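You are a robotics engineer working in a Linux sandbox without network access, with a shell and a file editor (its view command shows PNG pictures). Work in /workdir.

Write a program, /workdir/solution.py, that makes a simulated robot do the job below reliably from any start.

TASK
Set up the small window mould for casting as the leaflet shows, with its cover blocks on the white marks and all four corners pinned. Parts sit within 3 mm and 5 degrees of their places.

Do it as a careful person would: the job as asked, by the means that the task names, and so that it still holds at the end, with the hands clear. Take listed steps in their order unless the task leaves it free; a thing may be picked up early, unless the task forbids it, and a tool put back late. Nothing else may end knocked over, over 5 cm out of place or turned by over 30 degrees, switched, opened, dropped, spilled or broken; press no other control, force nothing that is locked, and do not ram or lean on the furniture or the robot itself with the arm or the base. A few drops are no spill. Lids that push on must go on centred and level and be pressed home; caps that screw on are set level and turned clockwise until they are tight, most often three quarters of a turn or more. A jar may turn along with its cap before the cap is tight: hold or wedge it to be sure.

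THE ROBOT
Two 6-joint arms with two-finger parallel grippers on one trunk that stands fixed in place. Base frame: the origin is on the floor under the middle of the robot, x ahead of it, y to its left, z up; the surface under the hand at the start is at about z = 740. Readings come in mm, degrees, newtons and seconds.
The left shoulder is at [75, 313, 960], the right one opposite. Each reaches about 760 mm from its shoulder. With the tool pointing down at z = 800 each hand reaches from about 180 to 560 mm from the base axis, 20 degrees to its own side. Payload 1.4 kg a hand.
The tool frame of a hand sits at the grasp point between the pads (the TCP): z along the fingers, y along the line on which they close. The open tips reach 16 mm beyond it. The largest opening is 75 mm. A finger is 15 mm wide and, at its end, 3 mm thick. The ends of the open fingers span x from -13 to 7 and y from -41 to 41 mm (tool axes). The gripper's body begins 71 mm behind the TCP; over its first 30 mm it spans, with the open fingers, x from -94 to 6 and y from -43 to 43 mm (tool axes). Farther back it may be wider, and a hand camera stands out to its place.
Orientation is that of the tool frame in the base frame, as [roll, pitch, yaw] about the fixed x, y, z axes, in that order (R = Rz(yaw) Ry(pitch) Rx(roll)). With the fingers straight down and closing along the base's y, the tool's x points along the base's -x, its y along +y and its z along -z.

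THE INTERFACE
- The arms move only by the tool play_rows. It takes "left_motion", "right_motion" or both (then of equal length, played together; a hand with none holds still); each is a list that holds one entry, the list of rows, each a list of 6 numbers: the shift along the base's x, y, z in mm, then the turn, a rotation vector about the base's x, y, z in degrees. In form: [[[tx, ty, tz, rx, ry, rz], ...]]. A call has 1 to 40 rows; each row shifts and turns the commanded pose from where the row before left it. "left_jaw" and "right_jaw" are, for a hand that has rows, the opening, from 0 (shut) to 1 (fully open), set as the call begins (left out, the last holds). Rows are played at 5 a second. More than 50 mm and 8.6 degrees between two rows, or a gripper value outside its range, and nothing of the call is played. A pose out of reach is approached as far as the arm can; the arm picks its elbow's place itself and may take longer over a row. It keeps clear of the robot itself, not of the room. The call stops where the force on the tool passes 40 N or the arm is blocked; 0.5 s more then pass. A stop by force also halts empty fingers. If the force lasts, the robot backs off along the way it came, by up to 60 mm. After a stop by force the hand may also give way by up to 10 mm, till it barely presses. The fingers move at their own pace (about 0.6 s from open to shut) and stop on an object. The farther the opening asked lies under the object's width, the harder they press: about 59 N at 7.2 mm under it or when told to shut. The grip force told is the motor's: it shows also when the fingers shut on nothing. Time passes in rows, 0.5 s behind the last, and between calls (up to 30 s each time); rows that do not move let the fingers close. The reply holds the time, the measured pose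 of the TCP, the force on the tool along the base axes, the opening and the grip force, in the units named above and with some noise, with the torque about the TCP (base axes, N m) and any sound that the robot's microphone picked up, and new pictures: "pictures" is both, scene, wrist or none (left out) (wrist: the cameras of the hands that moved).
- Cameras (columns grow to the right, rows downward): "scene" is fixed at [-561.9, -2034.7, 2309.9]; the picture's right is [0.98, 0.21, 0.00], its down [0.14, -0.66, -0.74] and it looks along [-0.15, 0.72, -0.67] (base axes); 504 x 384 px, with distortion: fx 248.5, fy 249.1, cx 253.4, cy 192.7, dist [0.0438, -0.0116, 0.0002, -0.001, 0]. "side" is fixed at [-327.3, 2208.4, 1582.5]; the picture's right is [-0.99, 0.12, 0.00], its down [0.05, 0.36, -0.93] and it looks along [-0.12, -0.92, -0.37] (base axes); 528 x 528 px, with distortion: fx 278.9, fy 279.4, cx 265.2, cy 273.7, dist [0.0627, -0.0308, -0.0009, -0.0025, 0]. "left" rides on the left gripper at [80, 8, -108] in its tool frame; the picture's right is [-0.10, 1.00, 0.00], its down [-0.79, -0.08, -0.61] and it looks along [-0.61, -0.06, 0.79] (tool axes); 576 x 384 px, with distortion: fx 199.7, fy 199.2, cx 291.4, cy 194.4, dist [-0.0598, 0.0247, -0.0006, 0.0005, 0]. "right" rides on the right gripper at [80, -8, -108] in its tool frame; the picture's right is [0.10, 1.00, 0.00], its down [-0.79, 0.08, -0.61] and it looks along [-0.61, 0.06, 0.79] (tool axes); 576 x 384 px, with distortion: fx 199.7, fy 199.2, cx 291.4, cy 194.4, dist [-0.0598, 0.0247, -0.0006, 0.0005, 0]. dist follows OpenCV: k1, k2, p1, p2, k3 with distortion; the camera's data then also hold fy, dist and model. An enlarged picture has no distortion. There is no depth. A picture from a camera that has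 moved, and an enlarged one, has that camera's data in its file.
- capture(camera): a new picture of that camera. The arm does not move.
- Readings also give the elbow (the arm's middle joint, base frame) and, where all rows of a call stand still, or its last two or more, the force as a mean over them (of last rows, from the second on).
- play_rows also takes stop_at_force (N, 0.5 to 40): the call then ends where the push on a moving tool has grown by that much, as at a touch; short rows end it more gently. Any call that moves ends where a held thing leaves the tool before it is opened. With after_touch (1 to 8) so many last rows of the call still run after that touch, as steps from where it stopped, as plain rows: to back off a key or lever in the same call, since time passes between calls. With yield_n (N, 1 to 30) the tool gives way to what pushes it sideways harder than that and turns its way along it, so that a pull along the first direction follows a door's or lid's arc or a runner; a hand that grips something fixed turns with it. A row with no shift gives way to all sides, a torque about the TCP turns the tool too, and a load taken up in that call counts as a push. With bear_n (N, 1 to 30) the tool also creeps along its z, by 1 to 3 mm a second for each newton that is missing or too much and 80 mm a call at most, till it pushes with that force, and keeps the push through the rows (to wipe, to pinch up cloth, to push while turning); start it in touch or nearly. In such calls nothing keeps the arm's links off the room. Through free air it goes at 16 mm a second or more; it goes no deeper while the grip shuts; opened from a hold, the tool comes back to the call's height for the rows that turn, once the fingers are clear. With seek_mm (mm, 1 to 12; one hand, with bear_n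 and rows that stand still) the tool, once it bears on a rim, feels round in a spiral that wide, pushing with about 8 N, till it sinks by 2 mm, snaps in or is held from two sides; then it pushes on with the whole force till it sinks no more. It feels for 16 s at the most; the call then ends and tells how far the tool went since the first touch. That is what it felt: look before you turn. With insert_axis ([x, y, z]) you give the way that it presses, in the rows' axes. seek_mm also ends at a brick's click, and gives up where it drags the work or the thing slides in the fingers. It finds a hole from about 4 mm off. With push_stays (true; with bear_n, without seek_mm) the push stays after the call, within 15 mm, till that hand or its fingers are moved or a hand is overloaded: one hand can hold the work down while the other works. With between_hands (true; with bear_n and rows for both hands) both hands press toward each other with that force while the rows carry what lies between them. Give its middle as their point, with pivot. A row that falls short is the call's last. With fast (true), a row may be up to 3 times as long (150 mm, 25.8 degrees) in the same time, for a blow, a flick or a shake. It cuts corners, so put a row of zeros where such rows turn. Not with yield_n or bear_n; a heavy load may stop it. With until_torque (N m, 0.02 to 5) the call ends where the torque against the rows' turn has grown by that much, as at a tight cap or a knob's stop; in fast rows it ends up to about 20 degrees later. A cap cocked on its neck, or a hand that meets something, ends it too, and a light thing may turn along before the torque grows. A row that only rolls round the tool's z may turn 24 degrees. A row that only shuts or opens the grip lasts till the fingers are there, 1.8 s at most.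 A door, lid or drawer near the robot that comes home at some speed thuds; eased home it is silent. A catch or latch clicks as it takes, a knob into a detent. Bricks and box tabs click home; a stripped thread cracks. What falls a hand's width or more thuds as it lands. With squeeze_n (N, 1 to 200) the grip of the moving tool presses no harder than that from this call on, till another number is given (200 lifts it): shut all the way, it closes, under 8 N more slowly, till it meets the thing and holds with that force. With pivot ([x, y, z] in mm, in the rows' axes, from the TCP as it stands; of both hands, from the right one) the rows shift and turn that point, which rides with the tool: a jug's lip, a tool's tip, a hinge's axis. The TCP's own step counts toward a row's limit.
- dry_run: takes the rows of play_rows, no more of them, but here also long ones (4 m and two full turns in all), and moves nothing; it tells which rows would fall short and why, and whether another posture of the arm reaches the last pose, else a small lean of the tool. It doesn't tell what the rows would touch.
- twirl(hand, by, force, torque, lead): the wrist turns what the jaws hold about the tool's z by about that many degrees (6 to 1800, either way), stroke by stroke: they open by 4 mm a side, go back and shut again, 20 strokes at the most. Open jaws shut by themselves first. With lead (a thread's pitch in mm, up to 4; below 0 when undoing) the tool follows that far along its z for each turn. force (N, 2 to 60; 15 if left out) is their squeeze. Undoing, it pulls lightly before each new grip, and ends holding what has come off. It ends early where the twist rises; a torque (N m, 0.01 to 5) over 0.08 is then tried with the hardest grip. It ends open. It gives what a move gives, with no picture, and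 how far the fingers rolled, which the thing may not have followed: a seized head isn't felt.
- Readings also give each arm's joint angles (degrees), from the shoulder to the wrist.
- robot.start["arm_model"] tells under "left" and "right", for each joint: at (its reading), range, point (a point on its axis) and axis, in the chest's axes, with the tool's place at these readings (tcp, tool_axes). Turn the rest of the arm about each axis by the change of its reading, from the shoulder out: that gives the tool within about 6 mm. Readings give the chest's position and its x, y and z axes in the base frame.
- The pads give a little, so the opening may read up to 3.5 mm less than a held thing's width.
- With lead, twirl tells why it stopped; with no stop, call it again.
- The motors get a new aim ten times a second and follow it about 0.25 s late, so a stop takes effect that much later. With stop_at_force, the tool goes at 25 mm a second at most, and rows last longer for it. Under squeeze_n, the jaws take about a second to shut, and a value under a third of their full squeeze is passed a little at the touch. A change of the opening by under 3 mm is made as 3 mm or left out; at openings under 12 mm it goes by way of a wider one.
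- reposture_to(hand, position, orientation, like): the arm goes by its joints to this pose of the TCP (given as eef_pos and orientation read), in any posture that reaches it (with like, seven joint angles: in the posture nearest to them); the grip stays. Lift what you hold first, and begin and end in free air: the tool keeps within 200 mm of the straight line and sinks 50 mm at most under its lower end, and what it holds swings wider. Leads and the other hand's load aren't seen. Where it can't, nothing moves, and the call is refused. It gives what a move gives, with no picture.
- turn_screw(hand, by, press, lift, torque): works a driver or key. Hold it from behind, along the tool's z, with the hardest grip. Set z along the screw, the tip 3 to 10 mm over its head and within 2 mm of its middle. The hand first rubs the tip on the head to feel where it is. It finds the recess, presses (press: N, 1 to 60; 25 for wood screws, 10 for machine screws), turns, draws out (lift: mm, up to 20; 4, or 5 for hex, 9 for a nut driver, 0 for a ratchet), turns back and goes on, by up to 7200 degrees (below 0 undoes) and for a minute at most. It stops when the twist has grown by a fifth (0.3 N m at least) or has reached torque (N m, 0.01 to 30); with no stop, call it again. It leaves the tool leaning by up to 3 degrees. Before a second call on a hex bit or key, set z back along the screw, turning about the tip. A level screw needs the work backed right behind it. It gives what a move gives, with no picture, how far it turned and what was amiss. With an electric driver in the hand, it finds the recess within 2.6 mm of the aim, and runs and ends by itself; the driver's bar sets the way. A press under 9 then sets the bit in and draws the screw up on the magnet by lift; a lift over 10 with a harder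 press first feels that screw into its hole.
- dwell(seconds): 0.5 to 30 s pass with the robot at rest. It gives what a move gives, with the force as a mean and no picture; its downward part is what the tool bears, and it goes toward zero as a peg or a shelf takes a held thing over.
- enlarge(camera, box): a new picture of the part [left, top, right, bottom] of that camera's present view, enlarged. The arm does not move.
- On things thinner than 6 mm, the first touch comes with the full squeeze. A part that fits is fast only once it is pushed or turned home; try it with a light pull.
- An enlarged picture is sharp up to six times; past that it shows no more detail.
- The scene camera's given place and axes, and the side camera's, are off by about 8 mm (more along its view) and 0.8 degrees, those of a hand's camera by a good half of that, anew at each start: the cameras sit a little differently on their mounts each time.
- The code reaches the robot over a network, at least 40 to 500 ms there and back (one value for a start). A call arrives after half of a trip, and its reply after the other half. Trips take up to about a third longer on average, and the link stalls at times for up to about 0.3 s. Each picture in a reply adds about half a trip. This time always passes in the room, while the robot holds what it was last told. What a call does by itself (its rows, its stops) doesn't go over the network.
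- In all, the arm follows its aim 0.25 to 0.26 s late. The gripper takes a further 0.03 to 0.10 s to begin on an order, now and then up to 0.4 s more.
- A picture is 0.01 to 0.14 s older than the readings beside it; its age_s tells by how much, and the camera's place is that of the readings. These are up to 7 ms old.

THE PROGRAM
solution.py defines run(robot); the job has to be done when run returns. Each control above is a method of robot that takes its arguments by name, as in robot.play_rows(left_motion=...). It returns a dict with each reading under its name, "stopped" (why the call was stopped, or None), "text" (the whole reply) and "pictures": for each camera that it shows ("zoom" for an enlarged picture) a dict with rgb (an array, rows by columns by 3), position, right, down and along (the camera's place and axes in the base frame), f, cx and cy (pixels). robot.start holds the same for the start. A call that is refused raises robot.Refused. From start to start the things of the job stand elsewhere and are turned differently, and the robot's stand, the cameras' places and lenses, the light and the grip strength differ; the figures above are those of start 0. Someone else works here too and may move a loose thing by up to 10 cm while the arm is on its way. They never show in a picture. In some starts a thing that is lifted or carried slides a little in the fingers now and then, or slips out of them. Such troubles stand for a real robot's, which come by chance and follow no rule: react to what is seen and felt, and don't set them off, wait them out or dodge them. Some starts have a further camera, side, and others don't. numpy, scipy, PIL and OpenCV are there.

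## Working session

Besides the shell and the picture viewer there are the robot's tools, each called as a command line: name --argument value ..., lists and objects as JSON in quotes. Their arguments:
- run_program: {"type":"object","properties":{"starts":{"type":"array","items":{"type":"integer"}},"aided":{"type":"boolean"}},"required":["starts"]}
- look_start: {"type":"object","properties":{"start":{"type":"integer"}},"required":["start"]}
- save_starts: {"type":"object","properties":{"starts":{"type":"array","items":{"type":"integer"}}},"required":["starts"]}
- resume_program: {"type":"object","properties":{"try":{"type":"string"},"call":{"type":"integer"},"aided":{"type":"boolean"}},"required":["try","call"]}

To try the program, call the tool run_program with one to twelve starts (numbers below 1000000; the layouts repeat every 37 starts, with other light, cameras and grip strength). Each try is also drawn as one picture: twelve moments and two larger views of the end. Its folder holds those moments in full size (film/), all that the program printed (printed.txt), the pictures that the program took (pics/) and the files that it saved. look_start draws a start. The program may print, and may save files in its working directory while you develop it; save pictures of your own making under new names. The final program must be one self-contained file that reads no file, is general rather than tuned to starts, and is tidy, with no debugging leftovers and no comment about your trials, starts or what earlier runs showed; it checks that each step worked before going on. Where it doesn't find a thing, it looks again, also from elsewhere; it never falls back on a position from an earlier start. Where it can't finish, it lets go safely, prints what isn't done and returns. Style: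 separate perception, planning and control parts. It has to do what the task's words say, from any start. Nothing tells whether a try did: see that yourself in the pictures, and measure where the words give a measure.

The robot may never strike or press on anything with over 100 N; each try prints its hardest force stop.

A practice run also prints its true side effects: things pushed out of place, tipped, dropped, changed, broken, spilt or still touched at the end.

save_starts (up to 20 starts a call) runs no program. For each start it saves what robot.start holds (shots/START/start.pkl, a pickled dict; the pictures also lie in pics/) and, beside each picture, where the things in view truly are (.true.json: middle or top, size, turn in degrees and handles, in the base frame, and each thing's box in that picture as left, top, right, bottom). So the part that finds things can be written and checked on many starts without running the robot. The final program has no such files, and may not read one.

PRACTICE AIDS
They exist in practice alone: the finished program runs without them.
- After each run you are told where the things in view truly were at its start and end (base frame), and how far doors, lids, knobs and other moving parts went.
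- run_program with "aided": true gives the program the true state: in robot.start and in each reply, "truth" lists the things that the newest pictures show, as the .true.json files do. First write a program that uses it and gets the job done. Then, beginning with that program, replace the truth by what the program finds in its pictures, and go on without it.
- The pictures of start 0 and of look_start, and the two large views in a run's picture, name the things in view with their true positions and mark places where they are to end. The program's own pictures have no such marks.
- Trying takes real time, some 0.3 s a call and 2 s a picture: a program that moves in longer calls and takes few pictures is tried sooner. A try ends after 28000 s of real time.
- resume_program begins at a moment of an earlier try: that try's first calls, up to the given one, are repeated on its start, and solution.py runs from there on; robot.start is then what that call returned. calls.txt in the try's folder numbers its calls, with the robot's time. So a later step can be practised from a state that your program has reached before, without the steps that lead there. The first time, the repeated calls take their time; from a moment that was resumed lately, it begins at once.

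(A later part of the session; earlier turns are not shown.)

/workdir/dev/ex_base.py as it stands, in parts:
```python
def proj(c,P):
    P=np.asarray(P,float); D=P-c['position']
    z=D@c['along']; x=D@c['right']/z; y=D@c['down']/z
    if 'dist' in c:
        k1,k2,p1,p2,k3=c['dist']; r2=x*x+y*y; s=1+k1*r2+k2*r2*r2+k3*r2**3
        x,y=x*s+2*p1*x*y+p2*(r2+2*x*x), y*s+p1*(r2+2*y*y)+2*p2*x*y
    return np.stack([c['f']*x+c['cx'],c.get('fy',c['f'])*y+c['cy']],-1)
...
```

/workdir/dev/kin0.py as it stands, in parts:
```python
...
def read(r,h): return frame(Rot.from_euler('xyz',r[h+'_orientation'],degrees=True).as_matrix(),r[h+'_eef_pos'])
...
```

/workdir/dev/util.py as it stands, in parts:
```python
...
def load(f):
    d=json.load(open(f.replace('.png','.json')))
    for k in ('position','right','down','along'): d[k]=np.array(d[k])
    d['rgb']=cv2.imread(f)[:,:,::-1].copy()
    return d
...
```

View /workdir/pics/mont.png

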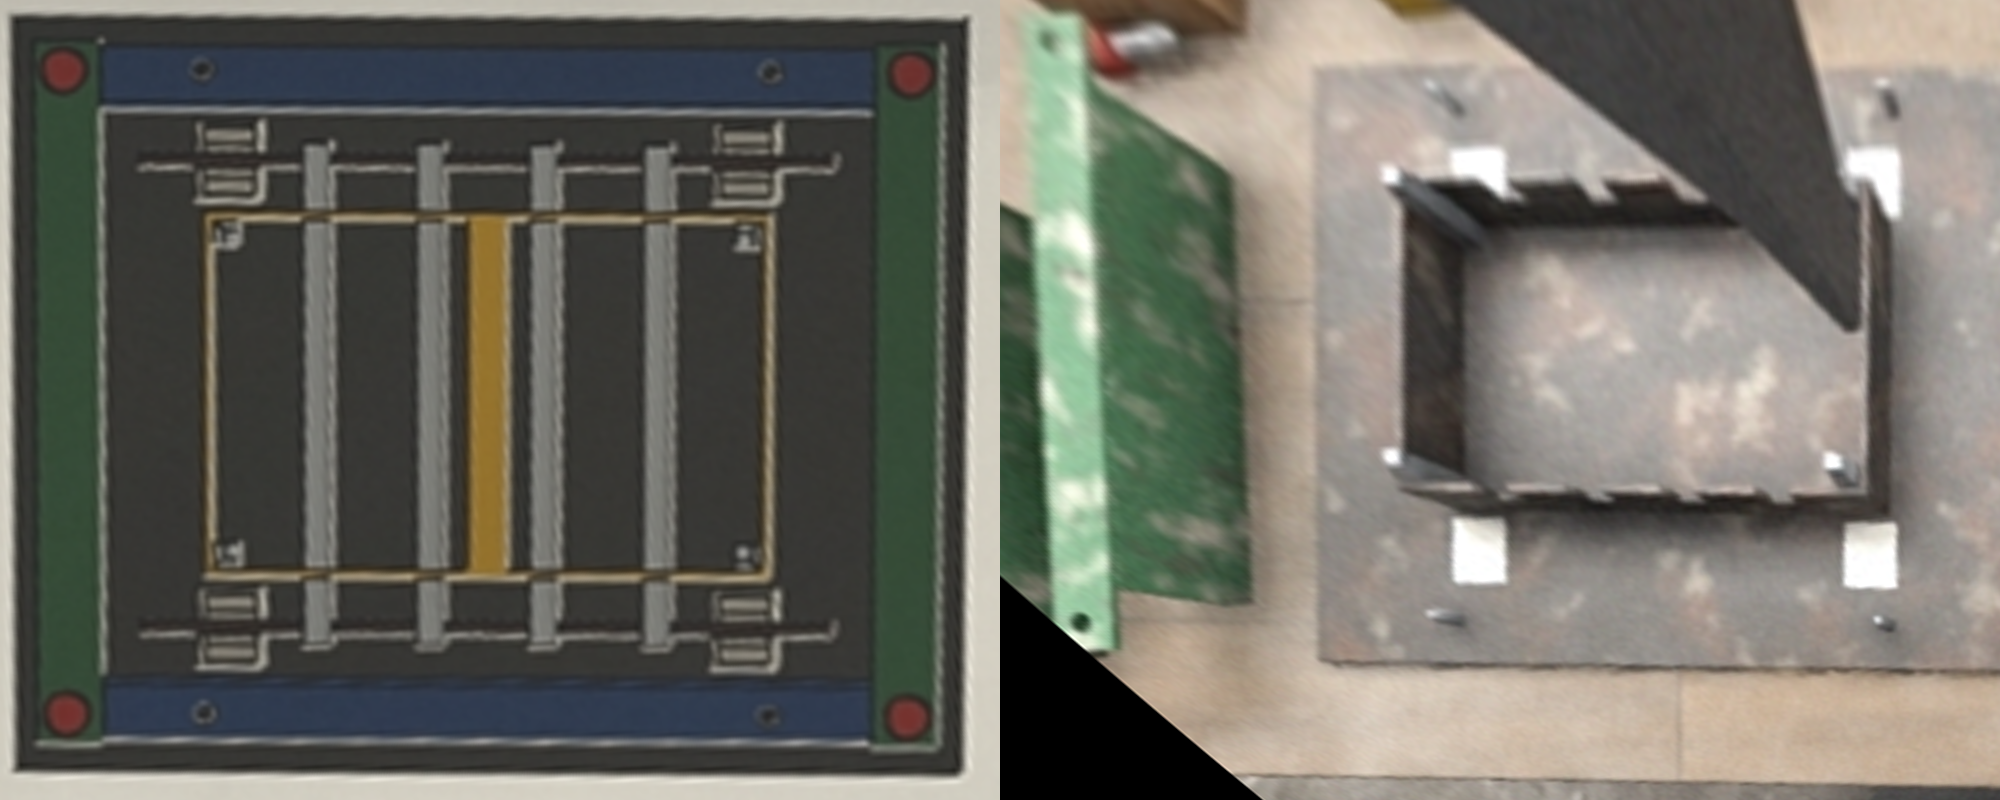

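```bash
mkdir -p /workdir/src; cd /workdir; cat > src/a_geometry.py <<'EOF'
"""Sets up the small window mould: cover blocks, rods, grille bars, core frame, walls, pins.

Parts: geometry and part models, perception, the arm's model, control, planning, the job.
Units are mm and degrees; poses are 4x4 matrices.
"""
import itertools

import cv2
import numpy as np
from scipy import ndimage
from scipy.optimize import least_squares
from scipy.spatial import ConvexHull
from scipy.spatial.transform import Rotation

inv = np.linalg.inv
norm = np.linalg.norm


# ============================================================================ geometry

def rot(axis, deg):
    c, s = np.cos(np.radians(deg)), np.sin(np.radians(deg))
    if axis == 'x':
        return np.array([[1, 0, 0], [0, c, -s], [0, s, c]])
    if axis == 'y':
        return np.array([[c, 0, s], [0, 1, 0], [-s, 0, c]])
    return np.array([[c, -s, 0], [s, c, 0], [0, 0, 1]])


def frame(R=None, p=(0, 0, 0)):
    T = np.eye(4)
    if R is not None:
        T[:3, :3] = R
    T[:3, 3] = p
    return T


def shift(x=0.0, y=0.0, z=0.0):
    return frame(p=(x, y, z))


def flat(x, y, z, yaw=0.0):
    return frame(rot('z', yaw), (x, y, z))


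def rotvec(R):
    return Rotation.from_matrix(R).as_rotvec(degrees=True)


def twist(v):
    """The pose of a shift and a rotation vector."""
    return frame(cv2.Rodrigues(np.radians(np.asarray(v[3:6], float)))[0], v[:3])


def untwist(T):
    return np.r_[T[:3, 3], rotvec(T[:3, :3])]


def step(A, B):
    """Shift and turn, along and about the base axes, that lead from pose A to pose B."""
    return np.r_[B[:3, 3] - A[:3, 3], rotvec(B[:3, :3] @ A[:3, :3].T)]


def stepped(A, v):
    return frame(twist(v)[:3, :3] @ A[:3, :3], A[:3, 3] + v[:3])


def carry(T, points):
    return np.asarray(points, float) @ T[:3, :3].T + T[:3, 3]


def yaw_of(T):
    return np.degrees(np.arctan2(T[1, 0], T[0, 0]))


def lean_of(T):
    return np.degrees(np.arccos(np.clip(T[2, 2], -1, 1)))


def wrap(deg, period=360.0):
    return (deg + period / 2) % period - period / 2


def unit(v):
    return v / np.maximum(norm(v, axis=-1, keepdims=True), 1e-9)


EOF
cat > src/b_shape.py <<'EOF'
# ============================================================================ part models

def box(x0, x1, y0, y1, z0, z1):
    return np.array(list(itertools.product((x0, x1), (y0, y1), (z0, z1))), float)


def ring(x, y, z, radius, sides=24):
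    a = np.arange(sides) * 2 * np.pi / sides
    return np.c_[x + radius * np.cos(a), y + radius * np.sin(a), np.full(sides, float(z))]


def lathe(x, y, profile):
    """An upright round body from (z, radius) pairs."""
    return np.vstack([ring(x, y, z, radius) for z, radius in profile])


def prism(profile, x0, x1):
    """A (y, z) profile drawn out along x."""
    return np.array([(x, y, z) for x in (x0, x1) for y, z in profile], float)


class Shape:
    """A rigid thing: convex solids and outlines drawn on them, with points along all edges."""

    def __init__(self, solids, outlines=(), spacing=1.0):
        self.corners = np.vstack(list(solids) + list(outlines))
        self.solids, self.planes, self.balls = list(solids), [], []
        edges, first = [], 0
        for corners in solids:
            edges += self._add_solid(corners, first)
            first += len(corners)
        for line in outlines:
            for i in range(len(line)):
                edges.append((first + i, first + (i + 1) % len(line), np.zeros(3), np.zeros(3), False))
            first += len(line)
        self._sample(edges, spacing)

    def _add_solid(self, corners, first):
        hull = ConvexHull(corners)
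        self.planes.append(hull.equations[np.unique(hull.equations.round(4), axis=0, return_index=True)[1]])
        middle = (corners.min(0) + corners.max(0)) / 2
        self.balls.append((middle, norm(corners - middle, axis=1).max()))
        edges = []
        for f, (triangle, neighbours) in enumerate(zip(hull.simplices, hull.neighbors)):
            for k, g in enumerate(neighbours):
                n1, n2 = hull.equations[f, :3], hull.equations[g, :3]
                if f < g and n1 @ n2 < 0.9995:
                    i, j = np.delete(triangle, k)
                    edges.append((first + i, first + j, n1, n2, n1 @ n2 > 0.93))
        return edges

    def _sample(self, edges, spacing):
        rows = []
        for i, j, n1, n2, smooth in edges:
            length = norm(self.corners[j] - self.corners[i])
            count = max(1, int(round(length / spacing)))
            rows += [(i, j, (k + 0.5) / count, length / count, smooth, *n1, *n2) for k in range(count)]
        rows = np.array(rows, float)
        a, b = self.corners[rows[:, 0].astype(int)], self.corners[rows[:, 1].astype(int)]
        points, tangents = a + rows[:, 2:3] * (b - a), unit(b - a)
        drawn = norm(rows[:, 5:8], axis=1) < 0.5
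        keep = drawn | self._is_crease(points, tangents, rows[:, 5:8], rows[:, 4] > 0)
        self.ends, self.fraction = rows[keep, :2].astype(int), rows[keep, 2]
        self.points, self.tangents, self.drawn = points[keep], tangents[keep], drawn[keep]
        self.length, self.smooth = rows[keep, 3], rows[keep, 4] > 0
        self.face1, self.face2 = rows[keep, 5:8], rows[keep, 8:11]
        self.lot = np.arange(keep.sum()) * 0.6180339887 % 1

    def _is_crease(self, points, tangents, normals, smooth):
        """False where an edge of one solid lies buried, or flush with the face of another."""
        across = np.cross(tangents, normals)
        filled = sum(self.contains(points + 0.15 * (np.cos(a) * normals + np.sin(a) * across)).astype(int)
                     for a in (np.arange(24) + 0.5) * np.pi / 12)
        return np.where(smooth, filled <= 12, (filled != 12) & (filled < 23))

    def contains(self, points, margin=0.0):
        return self.distance(points) < margin

    def distance(self, points):
        """About how far the points lie outside."""
        return np.min([(points @ planes[:, :3].T + planes[:, 3]).max(1) for planes in self.planes], axis=0)

    def hides(self, eye, points, margin=-0.05):
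        """Which points this shape, grown by the margin, hides from the eye (all in its frame)."""
        rays = points - eye
        reach = norm(rays, axis=1)
        hidden = np.zeros(len(points), bool)
        for planes, (middle, radius) in zip(self.planes, self.balls):
            along = np.clip(rays @ (middle - eye) / reach ** 2, 0, 1)
            near = ~hidden & (norm(eye + along[:, None] * rays - middle, axis=1) < radius + 2 * max(margin, 0))
            if not near.any():
                continue
            start = planes[:, :3] @ eye + planes[:, 3] - margin
            slope = rays[near] @ planes[:, :3].T
            cut = -start / np.where(np.abs(slope) < 1e-9, 1e-9, slope)
            enter = np.where(slope <= -1e-9, cut, 0).max(1)
            leave = np.where(slope > -1e-9, cut, 1).min(1)
            hidden[near] = np.maximum(enter, 0) < np.minimum(leave, 1 - 0.3 / reach[near])
        return hidden


EOF
cat > src/d_vision.py <<'EOF'
# ============================================================================ perception: pictures and edges

class View:
    """One picture with its lens. Poses of things are given in the camera's frame."""

    def __init__(self, picture):
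        self.rgb = np.ascontiguousarray(picture['rgb'])
        self.image = self.rgb.astype(np.float32)
        self.height, self.width = self.rgb.shape[:2]
        self.focal = np.array([picture['f'], picture.get('fy') or picture['f']], float)
        self.centre = np.array([picture['cx'], picture['cy']], float)
        dist = picture.get('dist')
        self.dist = np.zeros(5) if dist is None else np.asarray(dist, float)

    def project(self, points):
        z = np.maximum(points[..., 2], 1e-3)
        x, y = np.clip(points[..., 0] / z, -3, 3), np.clip(points[..., 1] / z, -3, 3)
        k1, k2, p1, p2, k3 = self.dist
        r2 = x * x + y * y
        s = 1 + r2 * (k1 + r2 * (k2 + r2 * k3))
        u = x * s + 2 * p1 * x * y + p2 * (r2 + 2 * x * x)
        v = y * s + p1 * (r2 + 2 * y * y) + 2 * p2 * x * y
        return np.stack([u, v], -1) * self.focal + self.centre

    def rays(self, pixels):
        raw = (np.asarray(pixels, float).reshape(-1, 1, 2) - self.centre) / self.focal
        xy = cv2.undistortPointsIter(raw, np.eye(3), self.dist, None, None, (3, 30, 1e-8))[:, 0]
        return unit(np.c_[xy, np.ones(len(xy))])

    def shows(self, points, border=3):
        u = self.project(points)
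        return ((points[..., 2] > 15) & (u[..., 0] > border) & (u[..., 0] < self.width - 1 - border)
                & (u[..., 1] > border) & (u[..., 1] < self.height - 1 - border))

    def colours(self, pixels):
        pixels = np.asarray(pixels, np.float32)
        grid = pixels.reshape(-1, pixels.shape[-2], 2) if pixels.ndim > 2 else pixels[None]
        found = cv2.remap(self.image, grid[..., 0], grid[..., 1], cv2.INTER_LINEAR, borderMode=cv2.BORDER_REPLICATE)
        return found.reshape(pixels.shape[:-1] + (3,))


class Sight:
    """A shape as one view should show it.

    pose(x) is the shape's pose in the camera's frame for the unknowns x; blockers are
    (shape, pose in the camera's frame, margin) of whatever may hide it.
    """

    def __init__(self, view, shape, pose, blockers=(), only=None, gap=3.0):
        self.view, self.shape, self.pose, self.blockers, self.only, self.gap = view, shape, pose, blockers, only, gap

    def choose(self, x):
        """Picks the edge points that are in sight, a few pixels apart."""
        shape, view, T = self.shape, self.view, self.pose(x)
        eye = inv(T)[:3, 3]
        to_eye = eye - shape.points
        front1, front2 = (to_eye * shape.face1).sum(1) > 0, (to_eye * shape.face2).sum(1) > 0
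        keep = shape.drawn | np.where(shape.smooth, front1 != front2, front1 | front2)
        if self.only is not None:
            keep &= self.only(shape.points)
        index = np.flatnonzero(keep)
        points = carry(T, shape.points[index])
        along = view.project(points + 0.1 * shape.tangents[index] @ T[:3, :3].T) - view.project(points)
        keep = view.shows(points) & (shape.lot[index] < 10 * norm(along, axis=1) * shape.length[index] / self.gap)
        keep[keep] = ~shape.hides(eye, shape.points[index[keep]])
        for other, place, margin in self.blockers:
            back = inv(place)
            keep[keep] = ~other.hides(back[:3, 3], carry(back, points[keep]), margin)
        self.index, self.along = index[keep], unit(along[keep])
        self.normal = self.along[:, ::-1] * (1, -1)
        self.pixels = view.project(points[keep])
        return len(self.index)

    def offsets(self, x):
        """How far the chosen points move across their edges, in pixels, with the unknowns x."""
        moved = self.view.project(carry(self.pose(x), self.shape.points[self.index]))
        return ((moved - self.pixels) * self.normal).sum(1)

    def scan(self, reach):
        """Sharp edges within reach pixels to either side of each point: strength and exact offset."""
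        s = np.arange(-reach - 3, reach + 4, dtype=float)
        line = self.pixels[:, None] + s[None, :, None] * self.normal[:, None]
        profile = sum(self.view.colours(line + k * self.along[:, None]) for k in (-2, -1, 0, 1, 2)) / 5
        slope = norm(profile[:, 2:] - profile[:, :-2], axis=2) / 2
        left, middle, right = slope[:, 1:-3], slope[:, 2:-2], slope[:, 3:-1]
        sharp = middle - 0.7 * np.minimum(slope[:, :-4], slope[:, 4:]) - 0.8
        inside = ((line[:, 3:-3] > 1) & (line[:, 3:-3] < (self.view.width - 2, self.view.height - 2))).all(2)
        peak = (middle > left) & (middle >= right) & (sharp > 0) & inside
        strength = np.where(peak, sharp ** 2 / (sharp ** 2 + 9), 0)
        exact = s[3:-3] + 0.5 * (left - right) / np.minimum(left - 2 * middle + right, -1e-6)
        return strength, np.where(peak, exact, 1e3)


class Fit:
    """The unknowns that lay the shapes' edges on the pictures' edges, under a Gaussian prior."""

    EDGE_NOISE = 0.9

    def __init__(self, sights, spread, start=None, search=True, max_reach=40):
        spread = np.asarray(spread, float)
        self.root = np.diag(spread) if spread.ndim == 1 else np.linalg.cholesky(spread)
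        self.sights, self.count, self.support = sights, 0, 0.0
        self.origin = np.zeros(len(self.root)) if start is None else np.asarray(start, float)
        self.z, self.data = np.zeros(len(self.root)), np.zeros((len(self.root),) * 2)
        if search and self._linearise():
            self._search(max_reach)
        for width in (1.6, 1.0, 0.7):
            if self._linearise():
                self._refine(width)
        self.x = self.origin + self.root @ self.z
        self.cov = self.root @ inv(self.data + np.eye(len(self.z))) @ self.root.T
        self.sigma = np.sqrt(np.diag(self.cov))

    def _linearise(self):
        x = self.origin + self.root @ self.z
        self.seen = [sight for sight in self.sights if sight.choose(x)]
        if self.seen:
            self.jacobian = np.vstack([np.stack([sight.offsets(x + 0.01 * column) / 0.01 for column in self.root.T], 1)
                                       for sight in self.seen])
        return bool(self.seen)

    def _scan(self, reach):
        found = [sight.scan(reach) for sight in self.seen]
        return np.vstack([f[0] for f in found]), np.vstack([f[1] for f in found])

    def _search(self, max_reach):
        """Annealed random search over the prior, on the edge profiles."""
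        spread = np.percentile(norm(self.jacobian, axis=1), 85)
        reach = int(np.clip(3 * spread + 2, 4, max_reach))
        strength = self._scan(reach)[0]
        rng = np.random.default_rng(0)
        rows = rng.permutation(len(strength))[:500]
        strength, J = strength[rows], self.jacobian[rows]
        metric = J.T @ J / len(J)
        best, radius = np.zeros((1, len(self.z))), 3 * spread + 1
        blur = max(spread / 3, 0.9)
        while True:
            taps = np.arange(-int(3 * blur), int(3 * blur) + 1)
            near = ndimage.grey_dilation(np.log(strength + 1e-3), structure=-0.5 * (taps[None] / blur) ** 2)
            table = np.pad(np.exp(near), ((0, 0), (1, 1))).astype(np.float32)
            scatter = np.linalg.cholesky(inv(np.eye(len(self.z)) + metric / radius ** 2))
            trials = best[rng.integers(len(best), size=2500)] + rng.normal(size=(2500, len(self.z))) @ scatter.T
            trials = np.vstack([best, trials])
            column = np.clip(np.rint(trials @ J.T).astype(int) + reach + 1, 0, 2 * reach + 2)
            score = table[np.arange(len(J)), column].mean(1) - 0.002 * (trials ** 2).sum(1)
            best = trials[np.argsort(-score)[:40]]
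            if radius < 0.5:
                break
            radius, blur = min(radius / 2, blur), max(blur / 1.7, 0.9)
        self.z = best[0]

    def _refine(self, width):
        strength, exact = self._scan(4)
        J, rows, moved = self.jacobian, np.arange(len(exact)), np.zeros(len(self.z))
        for _ in range(6):
            miss = exact - (J @ moved)[:, None]
            weight = strength * np.exp(-0.5 * (miss / width) ** 2)
            pick = weight.argmax(1)
            weight, miss = weight[rows, pick], np.clip(miss[rows, pick], -9, 9)
            self.data = J.T @ (J * weight[:, None]) / self.EDGE_NOISE ** 2
            pull = J.T @ (weight * miss) / self.EDGE_NOISE ** 2 - self.z - moved
            moved = moved + np.linalg.solve(self.data + np.eye(len(moved)), pull)
        self.z = self.z + moved
        self.weight, self.found = weight, exact[rows, pick]
        self.count, self.support = len(weight), float(np.mean(weight > 0.3))


EOF
cat > dev/lib.py <<'EOF'
import glob,os,pickle,json,time,sys
_root=os.path.dirname(os.path.dirname(os.path.abspath(__file__)))
for _f in sorted(glob.glob(_root+'/src/*.py')): exec(compile(open(_f).read(),_f,'exec'))
np.set_printoptions(precision=2,suppress=True,linewidth=170)
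def loadpic(f):
    d=json.load(open(f.replace('.png','.json')))
    for k in ('position','right','down','along'): d[k]=np.array(d[k])
    d['rgb']=cv2.imread(f)[:,:,::-1].copy()
    return d
def given(p):
    U,_,V=np.linalg.svd(np.c_[p['right'],p['down'],p['along']]); return frame(U@V,p['position'])
def save(f,rgb): cv2.imwrite(f,np.ascontiguousarray(rgb[:,:,::-1]))
def overlay(view,sights,x,k=1,w=None):
    im=cv2.resize(view.rgb,None,fx=k,fy=k,interpolation=cv2.INTER_CUBIC); n=0
    for s in sights:
        if s.view is not view: continue
        if not s.choose(x): continue
        st,ex=s.scan(4); good=(st*np.exp(-.5*(ex/.7)**2)).max(1)>.3
        for u,g in zip(s.pixels,good):
            a,b=np.rint((u+.5)*k-.5).astype(int); im[b:b+(2 if k>1 else 1),a:a+(2 if k>1 else 1)]=(0,255,0) if g else (255,0,0)
    return im
def grid(ims,cols,f='pics/mont.png'):
    ims=list(ims)
    while len(ims)%cols: ims.append(ims[0]*0)
    save(f,np.vstack([np.hstack(ims[i:i+cols]) for i in range(0,len(ims),cols)]))
EOF
cat > dev/a3.py <<'EOF'
import sys; sys.path.insert(0,'dev')
from lib import *
P0=dict(px=150,py=185,pt=5,mx=92.5,my=100,mw=16.5,ml=13,cx=72.5,cy=110,ct=3,ctx=5,ch=32,nz=20,nw=7,nc=2.5,ncz=2.5,b1=22,b2=66,dx=127.5,dy=110,dr=3.5,dh=11,dt=16,dtr=1.5,qx0=58,qx1=68,qy0=96,qy1=106,qh=40,qt=48,qi=4,qj=0.01)
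def base(p):
    g=type('o',(),p)
    S=[box(-g.px,g.px,-g.py,g.py,-g.pt,0)];O=[]
    for sx in(1,-1):
        m=np.array([sx,1,1])
        S.append(box(g.cx-g.ctx,g.cx,-g.cy,g.cy,0,g.nz)*m)
        S.append(box(-g.cx,g.cx,g.cy-g.ct,g.cy,0,g.ch)*[1,sx,1])
        ys=[-g.b2,-g.b1,g.b1,g.b2]
        for a,b in zip([None]+ys,ys+[None]):
            L=[(-g.cy,g.nz),(-g.cy,g.ch)] if a is None else [(a+g.nw,g.nz),(a+g.nw,g.ch-g.ncz),(a+g.nw+g.nc,g.ch)]
            R=[(g.cy,g.nz),(g.cy,g.ch)] if b is None else [(b-g.nw,g.nz),(b-g.nw,g.ch-g.ncz),(b-g.nw-g.nc,g.ch)]
            S.append(prism(L+R,g.cx-g.ctx,g.cx)*m)
        for sy in(1,-1):
            m=np.array([sx,sy,1])
            S.append(lathe(g.dx,g.dy,[(0,g.dr),(g.dh,g.dr),(g.dt,g.dtr)])*m)
            S.append(np.vstack([box(g.qx0,g.qx1,g.qy0,g.qy1,0,g.qh),box(g.qx0+g.qj,g.qx1-g.qi,g.qy0+g.qj,g.qy1-g.qi,g.qt,g.qt)[::2]])*m)
            O.append(np.array([(g.mx+a*g.mw,g.my+b*g.ml,0.1) for a,b in((1,1),(1,-1),(-1,-1),(-1,1))])*m)
    return S,O
if __name__=='__main__':
    t=time.time();B=Shape(*base(P0));print(time.time()-t,len(B.points))
    V=pickle.load(open('dev/views0.pkl','rb'))
    W=flat(372,125,745,0); ims=[]
    for d in V[:6]+V[22:28]:
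        p=d['pics'][0]; v=View(p); C=given(p)
        s=Sight(v,B,lambda x:inv(C@twist(x))@W)
        t=time.time();f=Fit([s],[6,6,6,2.5,2.5,2.5]);print(f.x,f.sigma,f.count,f.support,time.time()-t)
        ims.append(overlay(v,[s],f.x))
    grid(ims,3)
EOF
python3 dev/a3.py
```

```text
1.133070707321167 9520
[-14.35   5.73  -9.18  -0.63  -4.6    5.73] [0.35 0.42 0.2  0.1  0.06 0.05] 1004 0.3665338645418327 0.2004401683807373
[-13.04   7.95 -10.58  -0.27  -6.07   2.78] [0.53 0.67 0.23 0.1  0.09 0.09] 945 0.29417989417989415 0.18683290481567383
[ 2.78 17.68  5.86  0.31 -7.24  4.61] [0.69 0.59 0.19 0.11 0.12 0.08] 1040 0.3192307692307692 0.19634222984313965
[  9.75  -2.1  -12.63  -2.05   3.68   2.59] [0.4  0.62 0.21 0.12 0.08 0.07] 1081 0.24051803885291398 0.22736001014709473
[-1.39 -4.83 -7.06 -6.42 -3.82  2.69] [0.92 0.7  0.42 0.11 0.12 0.13] 759 0.32938076416337286 0.14368247985839844
[-8.8   4.46 -6.86  0.55 -6.15  4.84] [0.45 0.46 0.27 0.12 0.09 0.07] 958 0.3945720250521921 0.1479959487915039
[-5.35 -1.66 -2.54  5.28 -6.17  5.58] [0.36 0.43 0.26 0.09 0.07 0.07] 1120 0.3151785714285714 0.19188809394836426
[-18.79  -5.13 -18.46  -2.25  -5.6    3.6 ] [0.77 0.9  0.55 0.15 0.12 0.07] 849 0.42402826855123676 0.15369677543640137
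[ -0.37  -9.44 -12.26   2.35  -6.46   3.35] [0.54 0.62 0.3  0.12 0.08 0.07] 955 0.3319371727748691 0.1518688201904297
[-9.24 -5.87  8.09  4.28 -6.04  2.41] [0.33 0.35 0.19 0.09 0.08 0.06] 1042 0.30902111324376197 0.15281343460083008
[ -6.1    4.13 -10.91   0.98  -6.39   1.66] [0.87 0.97 0.62 0.16 0.12 0.09] 822 0.3734793187347932 0.14403676986694336
[-9.74 -3.19  4.8   2.99 -6.34  1.45] [0.28 0.26 0.24 0.07 0.06 0.05] 964 0.3360995850622407 0.1517479419708252
```

View /workdir/pics/mont.png

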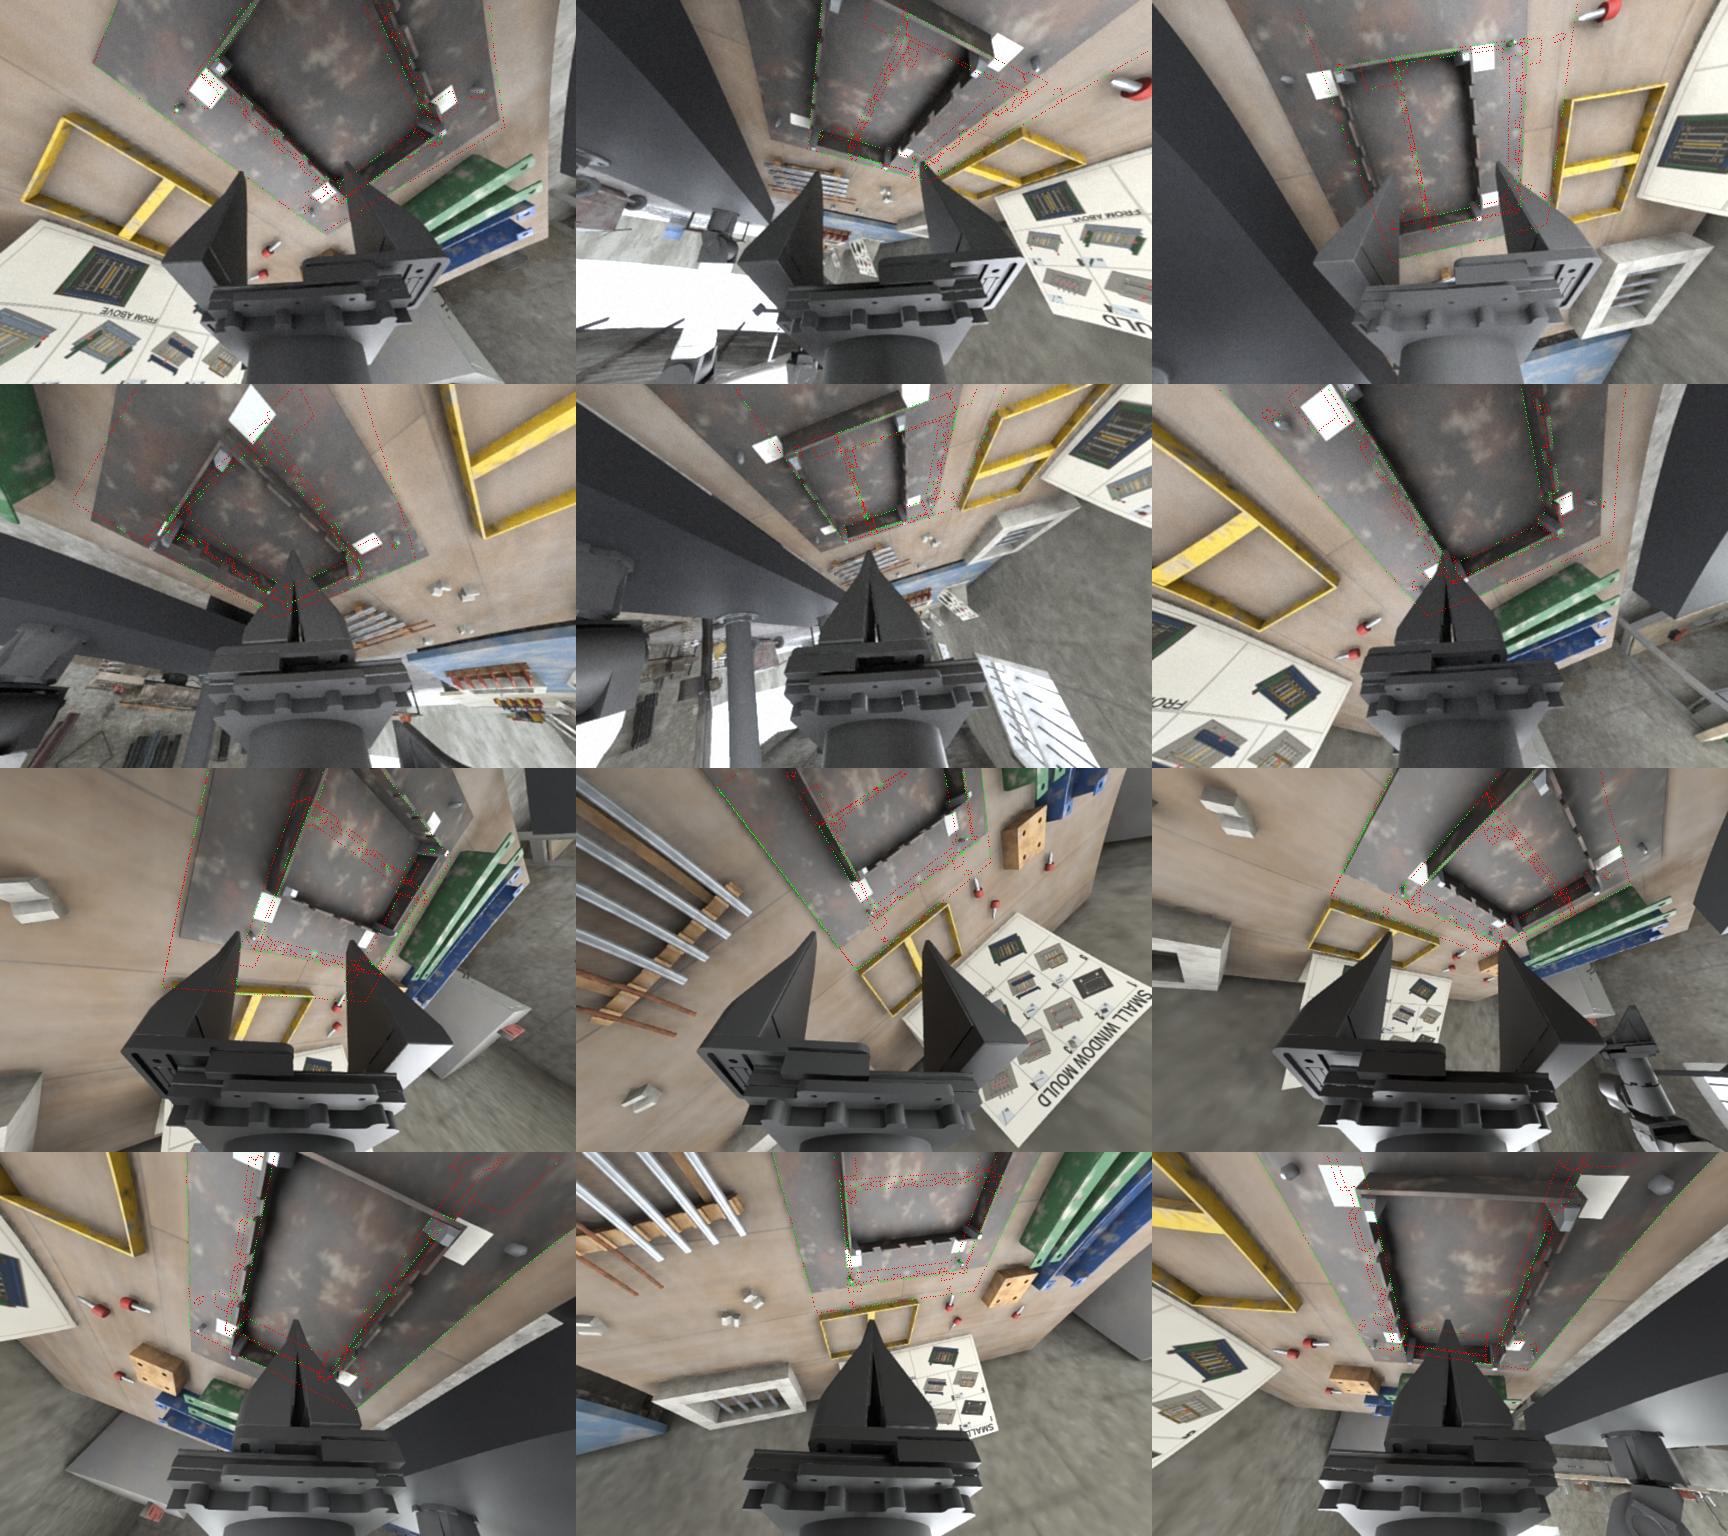

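```bash
cd /workdir; cat > dev/a4.py <<'EOF'
import sys; sys.path.insert(0,'dev')
from a3 import *
V=pickle.load(open('dev/views0.pkl','rb'))
for d in V[:44:3]:
    p=d['pics'][0]; v=View(p); C=given(p)
    g=v.image.min(2); m=(g>190)&(v.image.max(2)-g<30)
    n,lab,st,cen=cv2.connectedComponentsWithStats(m.astype(np.uint8))
    out=[]
    for k in range(1,n):
        if st[k,4]<40: continue
        r=v.rays(cen[k])[0]@C[:3,:3].T; P=C[:3,3]+r*(745-C[2,3])/r[2]
        if 150<P[0]<500 and -50<P[1]<280: out.append(P[:2].round())
    print(d['h'],out)
EOF
python3 dev/a4.py
```

```text
left [array([424.,  43.]), array([447.,  47.]), array([244., 205.]), array([421., 242.])]
left [array([416., 259.]), array([442.,  68.])]
left [array([229., 225.]), array([439.,  59.]), array([413., 258.]), array([394., 271.]), array([423., 278.])]
left [array([405., 268.]), array([237.,  63.]), array([420.,  91.])]
left [array([243.,  36.]), array([413., 262.]), array([441.,  63.])]
left [array([236., 216.]), array([420., 260.]), array([402., 243.]), array([255.,  30.]), array([449.,  51.])]
left [array([418., 255.]), array([235., 235.]), array([445.,  62.]), array([260.,  44.])]
left [array([248., 219.]), array([458.,  32.]), array([472.,  50.]), array([439., 253.]), array([426., 276.])]
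right [array([261.,  80.]), array([210., 241.]), array([430.,  68.])]
right [array([437.,  73.]), array([235.,  47.]), array([418.,  95.]), array([210., 259.])]
right [array([436.,  62.]), array([412.,  64.]), array([236.,  50.]), array([423., 271.]), array([214., 245.])]
right [array([216., 267.]), array([432.,  71.])]
right [array([236.,  55.]), array([432.,  76.])]
right [array([419., 275.]), array([443.,  65.])]
right [array([440.,  76.]), array([406., 117.]), array([248.,  44.])]
```

```bash
cd /workdir; cat > dev/a4.py <<'EOF'
import sys; sys.path.insert(0,'dev')
from a3 import *
V=pickle.load(open('dev/views0.pkl','rb'))
B=Shape(*base(P0))
W=flat(332,152,745,7); ims=[]
for d in V:
    p=d['pics'][0]; v=View(p); C=given(p)
    s=Sight(v,B,lambda x:inv(C@twist(x))@W)
    f=Fit([s],[8,8,6,2.,2.,2.]);print(d['h'],f.x,f.count,round(f.support,2))
    ims.append(overlay(v,[s],f.x)); d['rel']=s.pose(f.x); d['sup']=f.support
grid(ims[:3]+ims[22:25],3)
pickle.dump(V,open('dev/views0.pkl','wb'))
EOF
python3 dev/a4.py
```

```text
left [-0.8  21.45  6.39  3.    3.32  3.45] 1001 0.58
left [-3.91 -1.19 -2.78 -1.04  0.42  0.12] 908 0.68
left [19.18 -4.33 -4.81  2.02 -5.24 -1.53] 1079 0.58
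left [ -3.38 -10.94  -9.24  -3.53  -0.59  -0.  ] 1104 0.69
left [-12.51   3.11   5.21  -2.24   1.94   1.31] 832 0.77
left [-1.95 20.44  4.57  3.25  3.55  3.6 ] 956 0.55
left [ 6.72 22.8  -2.53  2.93 -0.23  0.15] 1218 0.55
left [16.08 17.21 -7.71  2.52 -1.13 -0.49] 972 0.7
left [-7.86 -0.06 -1.65  0.19  1.37  1.56] 1076 0.7
left [-4.21 -4.99 -8.46 -4.03  0.9   1.01] 836 0.69
left [ 17.04 -14.58 -10.52  -0.37  -4.51  -1.81] 1033 0.66
left [ 15.41 -10.16  -1.55  -1.17  -5.47  -1.84] 972 0.63
left [ 1.15  0.45 -3.34 -0.06  0.38  0.49] 941 0.71
left [ 7.57  2.26 -8.44  1.01 -0.43 -0.7 ] 882 0.71
left [-6.65 -2.18 -9.74  0.63  1.26  0.39] 780 0.75
left [ 7.79 -1.25 -7.83  1.34 -1.63 -0.95] 881 0.66
left [ 8.3   3.82 -2.09  3.99 -2.65  0.24] 1114 0.72
left [ 21.86 -11.94 -12.1   -0.08  -4.04  -1.98] 978 0.7
left [ 5.34 -9.38 -9.88 -1.77 -2.23 -1.23] 881 0.74
left [12.58 -5.1  -6.55 -0.11 -3.66 -1.96] 955 0.65
left [ 14.48  -7.37 -11.63  -1.    -2.1   -1.19] 692 0.73
left [-0.34  7.41  9.    2.17  3.81  4.2 ] 966 0.5
right [-3.88 27.11 21.46  4.57 -1.56  0.38] 956 0.68
right [21.4  19.84 21.03  2.44 -3.55 -1.38] 658 0.73
right [-22.72   7.01  20.05   2.44   1.37   2.09] 939 0.73
right [-11.46 -12.13   1.37   0.44   2.07   1.26] 1201 0.6
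right [-1.53 13.74 19.21  1.5  -0.57 -0.98] 566 0.73
right [-15.69  -5.32   0.58   1.95   2.12   2.22] 1319 0.64
right [-16.67  -4.6    4.81   1.33   3.09   3.52] 993 0.71
right [-15.11  -3.27  14.87  -0.88   0.61  -0.35] 965 0.63
right [-8.45 -4.28  9.71  0.44  1.75  0.62] 1312 0.56
right [-18.    -3.36  11.06  -0.29   1.4    0.63] 1002 0.61
right [-16.13  12.24  15.69   4.35   1.73   4.4 ] 944 0.69
right [ 1.72 20.94 20.23  3.51 -2.86 -0.66] 1100 0.7
right [-25.4    8.6   11.4    2.92   0.75   2.69] 848 0.69
right [-11.12  13.55  15.4    4.03   0.41   1.77] 909 0.69
right [12.6  13.59 19.    1.12 -3.48 -2.04] 929 0.69
right [-13.67  -5.57   5.77   1.35   0.61  -0.19] 1165 0.6
right [-10.66   4.89  11.98   2.67   0.91   0.36] 1083 0.64
right [-5.05  4.62 16.96  1.21  0.1  -0.55] 843 0.77
right [-30.18  -8.25  11.6    0.74   2.82   3.55] 908 0.79
right [ 4.89 17.88 25.55  1.51 -2.16 -1.18] 825 0.73
right [-15.47 -16.58   0.89  -1.1    3.08   4.91] 935 0.7
right [-30.78  -6.01   7.25   0.63   3.32   4.82] 871 0.8
```

View /workdir/pics/mont.png

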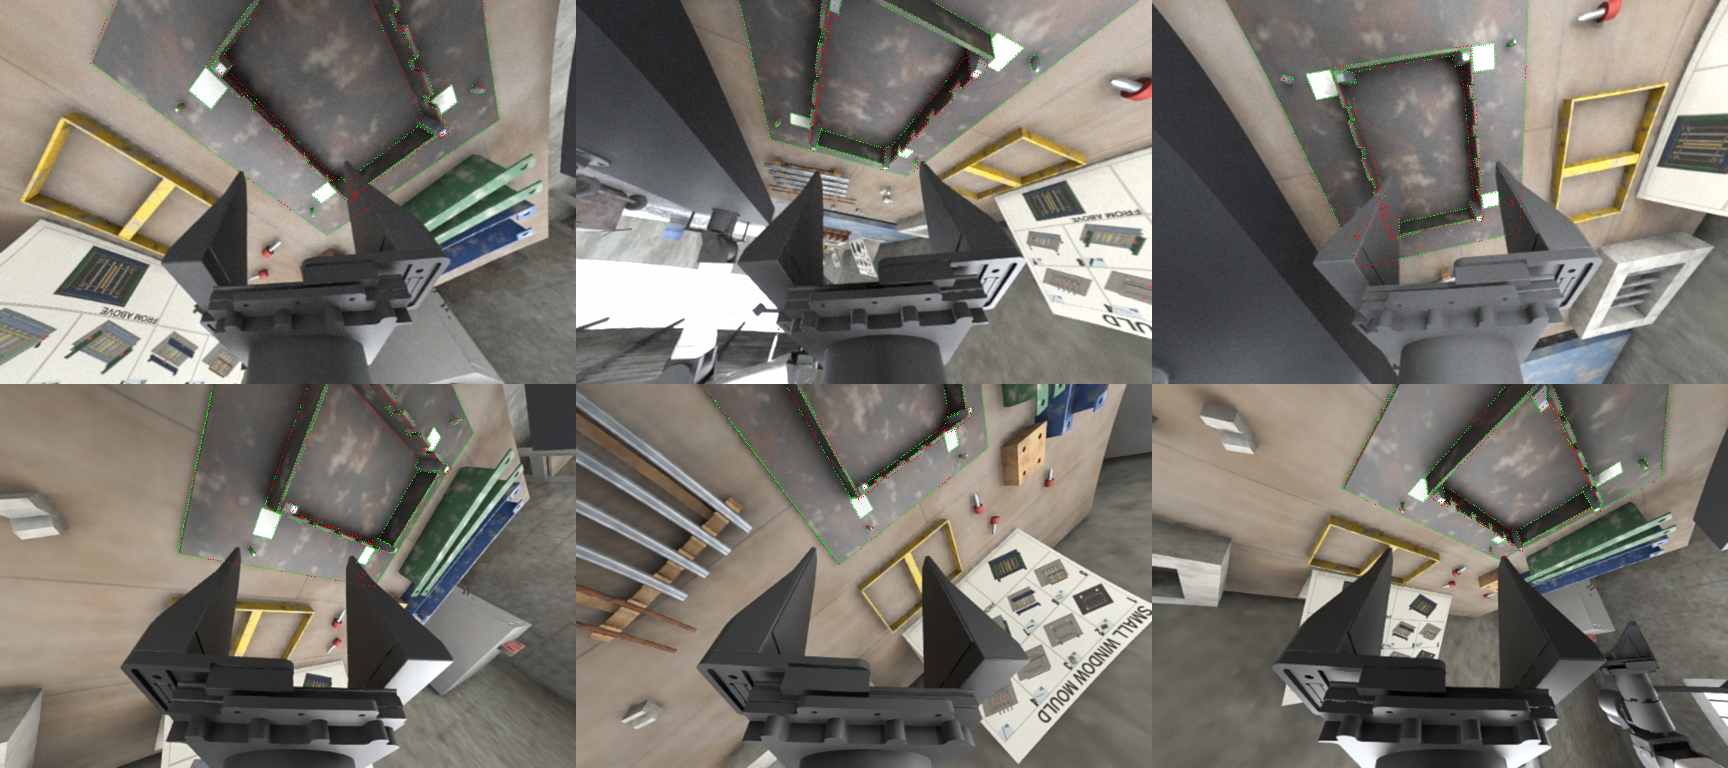

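```bash
cd /workdir; cat >> dev/lib.py <<'EOF'
def fit_geometry(builder,P,fixed,obs,widths=(2.5,2,1.5,1,1,.8),prior=1.5,blockers=lambda o:[],verbose=True):
    """obs: list of dict(views=[View], rel=pose in camera)."""
    P=dict(P); names=[k for k in P if k not in fixed]
    for width in widths:
        S,O=builder(P); B=Shape(S,O); V0=np.vstack(S+O); dV=[]
        for k in names:
            Q=dict(P);Q[k]+=.01; S,O=builder(Q); dV.append((np.vstack(S+O)-V0)/.01)
        dV=np.array(dV); dP=dV[:,B.ends[:,0]]*(1-B.fraction)[None,:,None]+dV[:,B.ends[:,1]]*B.fraction[None,:,None]
        H=np.eye(len(names))/prior**2; g=np.zeros(len(names)); keep=[]; sup=[]; rs=[]
        for o in obs:
            Js=[];Ks=[];ws=[];ms=[]
            for v in o['views']:
                s=Sight(v,B,lambda x:o['rel']@twist(x),blockers(o))
                if not s.choose(np.zeros(6)): continue
                J=np.stack([s.offsets(.001*c)/.001 for c in np.eye(6)],1)
                K=np.stack([((v.project(carry(o['rel'],B.points[s.index]+.01*d[s.index]))-s.pixels)*s.normal).sum(1)/.01 for d in dP],1)
                st,ex=s.scan(int(3*width)+2); w=st*np.exp(-.5*(ex/width)**2); k=w.argmax(1); r=np.arange(len(k))
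                Js.append(J);Ks.append(K);ws.append(w[r,k]);ms.append(np.clip(ex[r,k],-20,20))
            if not Js: continue
            J,K,w,m=np.vstack(Js),np.vstack(Ks),np.hstack(ws),np.hstack(ms)
            A=inv(J.T@(J*w[:,None])+np.eye(6)*.1); Bm=J.T@(K*w[:,None]); b=J.T@(w*m)
            H+=K.T@(K*w[:,None])-Bm.T@A@Bm; g+=K.T@(w*m)-Bm.T@A@b; keep.append((o,A,Bm,b)); sup.append(np.mean(w>.3)); rs.append(np.sqrt((w*m*m).sum()/w.sum()))
        d=np.linalg.solve(H,g)*1.3
        for k,x in zip(names,d): P[k]+=x
        for o,A,Bm,b in keep: o['rel']=o['rel']@twist(A@(b*1.3-Bm@d))
        if verbose: print('w',width,'sup',np.mean(sup).round(3),'rms',np.mean(rs).round(3),'maxstep',np.abs(d).max().round(2))
    sg=np.sqrt(np.diag(inv(H)))
    print(', '.join(f'{k}={P[k]:.2f}'+(f'(±{s:.2f})' if s>.1 else '') for k,s in zip(names,sg)))
    return P
EOF
cat > dev/a5.py <<'EOF'
import sys; sys.path.insert(0,'dev')
from a3 import *
V=pickle.load(open('dev/views0.pkl','rb'))
obs=[dict(views=[View(p) for p in d['pics'][1:]],rel=d['rel']) for d in V]
P=fit_geometry(base,P0,['py'],obs,widths=(3,3,2.5,2,2,1.5,1.5,1,1,1))
B=Shape(*base(P))
ims=[]
for i in (8,10,25,27,30,37):
    o=obs[i]
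    for v in o['views']: ims.append(overlay(v,[Sight(v,B,lambda x:o['rel'])],0))
grid(ims,4)
pickle.dump((P,[o['rel'] for o in obs]),open('dev/basefit.pkl','wb'))
EOF
time python3 dev/a5.py
```

```text
w 3 sup 0.925 rms 1.31 maxstep 1.95
w 3 sup 0.948 rms 1.007 maxstep 1.81
w 2.5 sup 0.939 rms 0.719 maxstep 1.12
w 2 sup 0.928 rms 0.589 maxstep 0.11
w 2 sup 0.927 rms 0.58 maxstep 0.03
w 1.5 sup 0.912 rms 0.481 maxstep 0.07
w 1.5 sup 0.912 rms 0.469 maxstep 0.06
w 1 sup 0.885 rms 0.37 maxstep 0.12
w 1 sup 0.884 rms 0.365 maxstep 0.15
w 1 sup 0.883 rms 0.362 maxstep 0.14
px=149.96, pt=4.48, mx=92.72, my=100.15, mw=16.20, ml=13.18, cx=72.67, cy=110.09, ct=2.77, ctx=3.03, ch=31.83, nz=19.27, nw=6.56, nc=1.91, ncz=2.93, b1=22.03, b2=66.09, dx=127.67, dy=110.20, dr=3.50, dh=10.97, dt=16.14, dtr=1.41, qx0=58.97, qx1=69.07, qy0=96.56, qy1=106.64, qh=35.93, qt=44.09, qi=3.95, qj=-0.09
real	0m25.881s
user	0m48.440s
sys	0m1.529s
```

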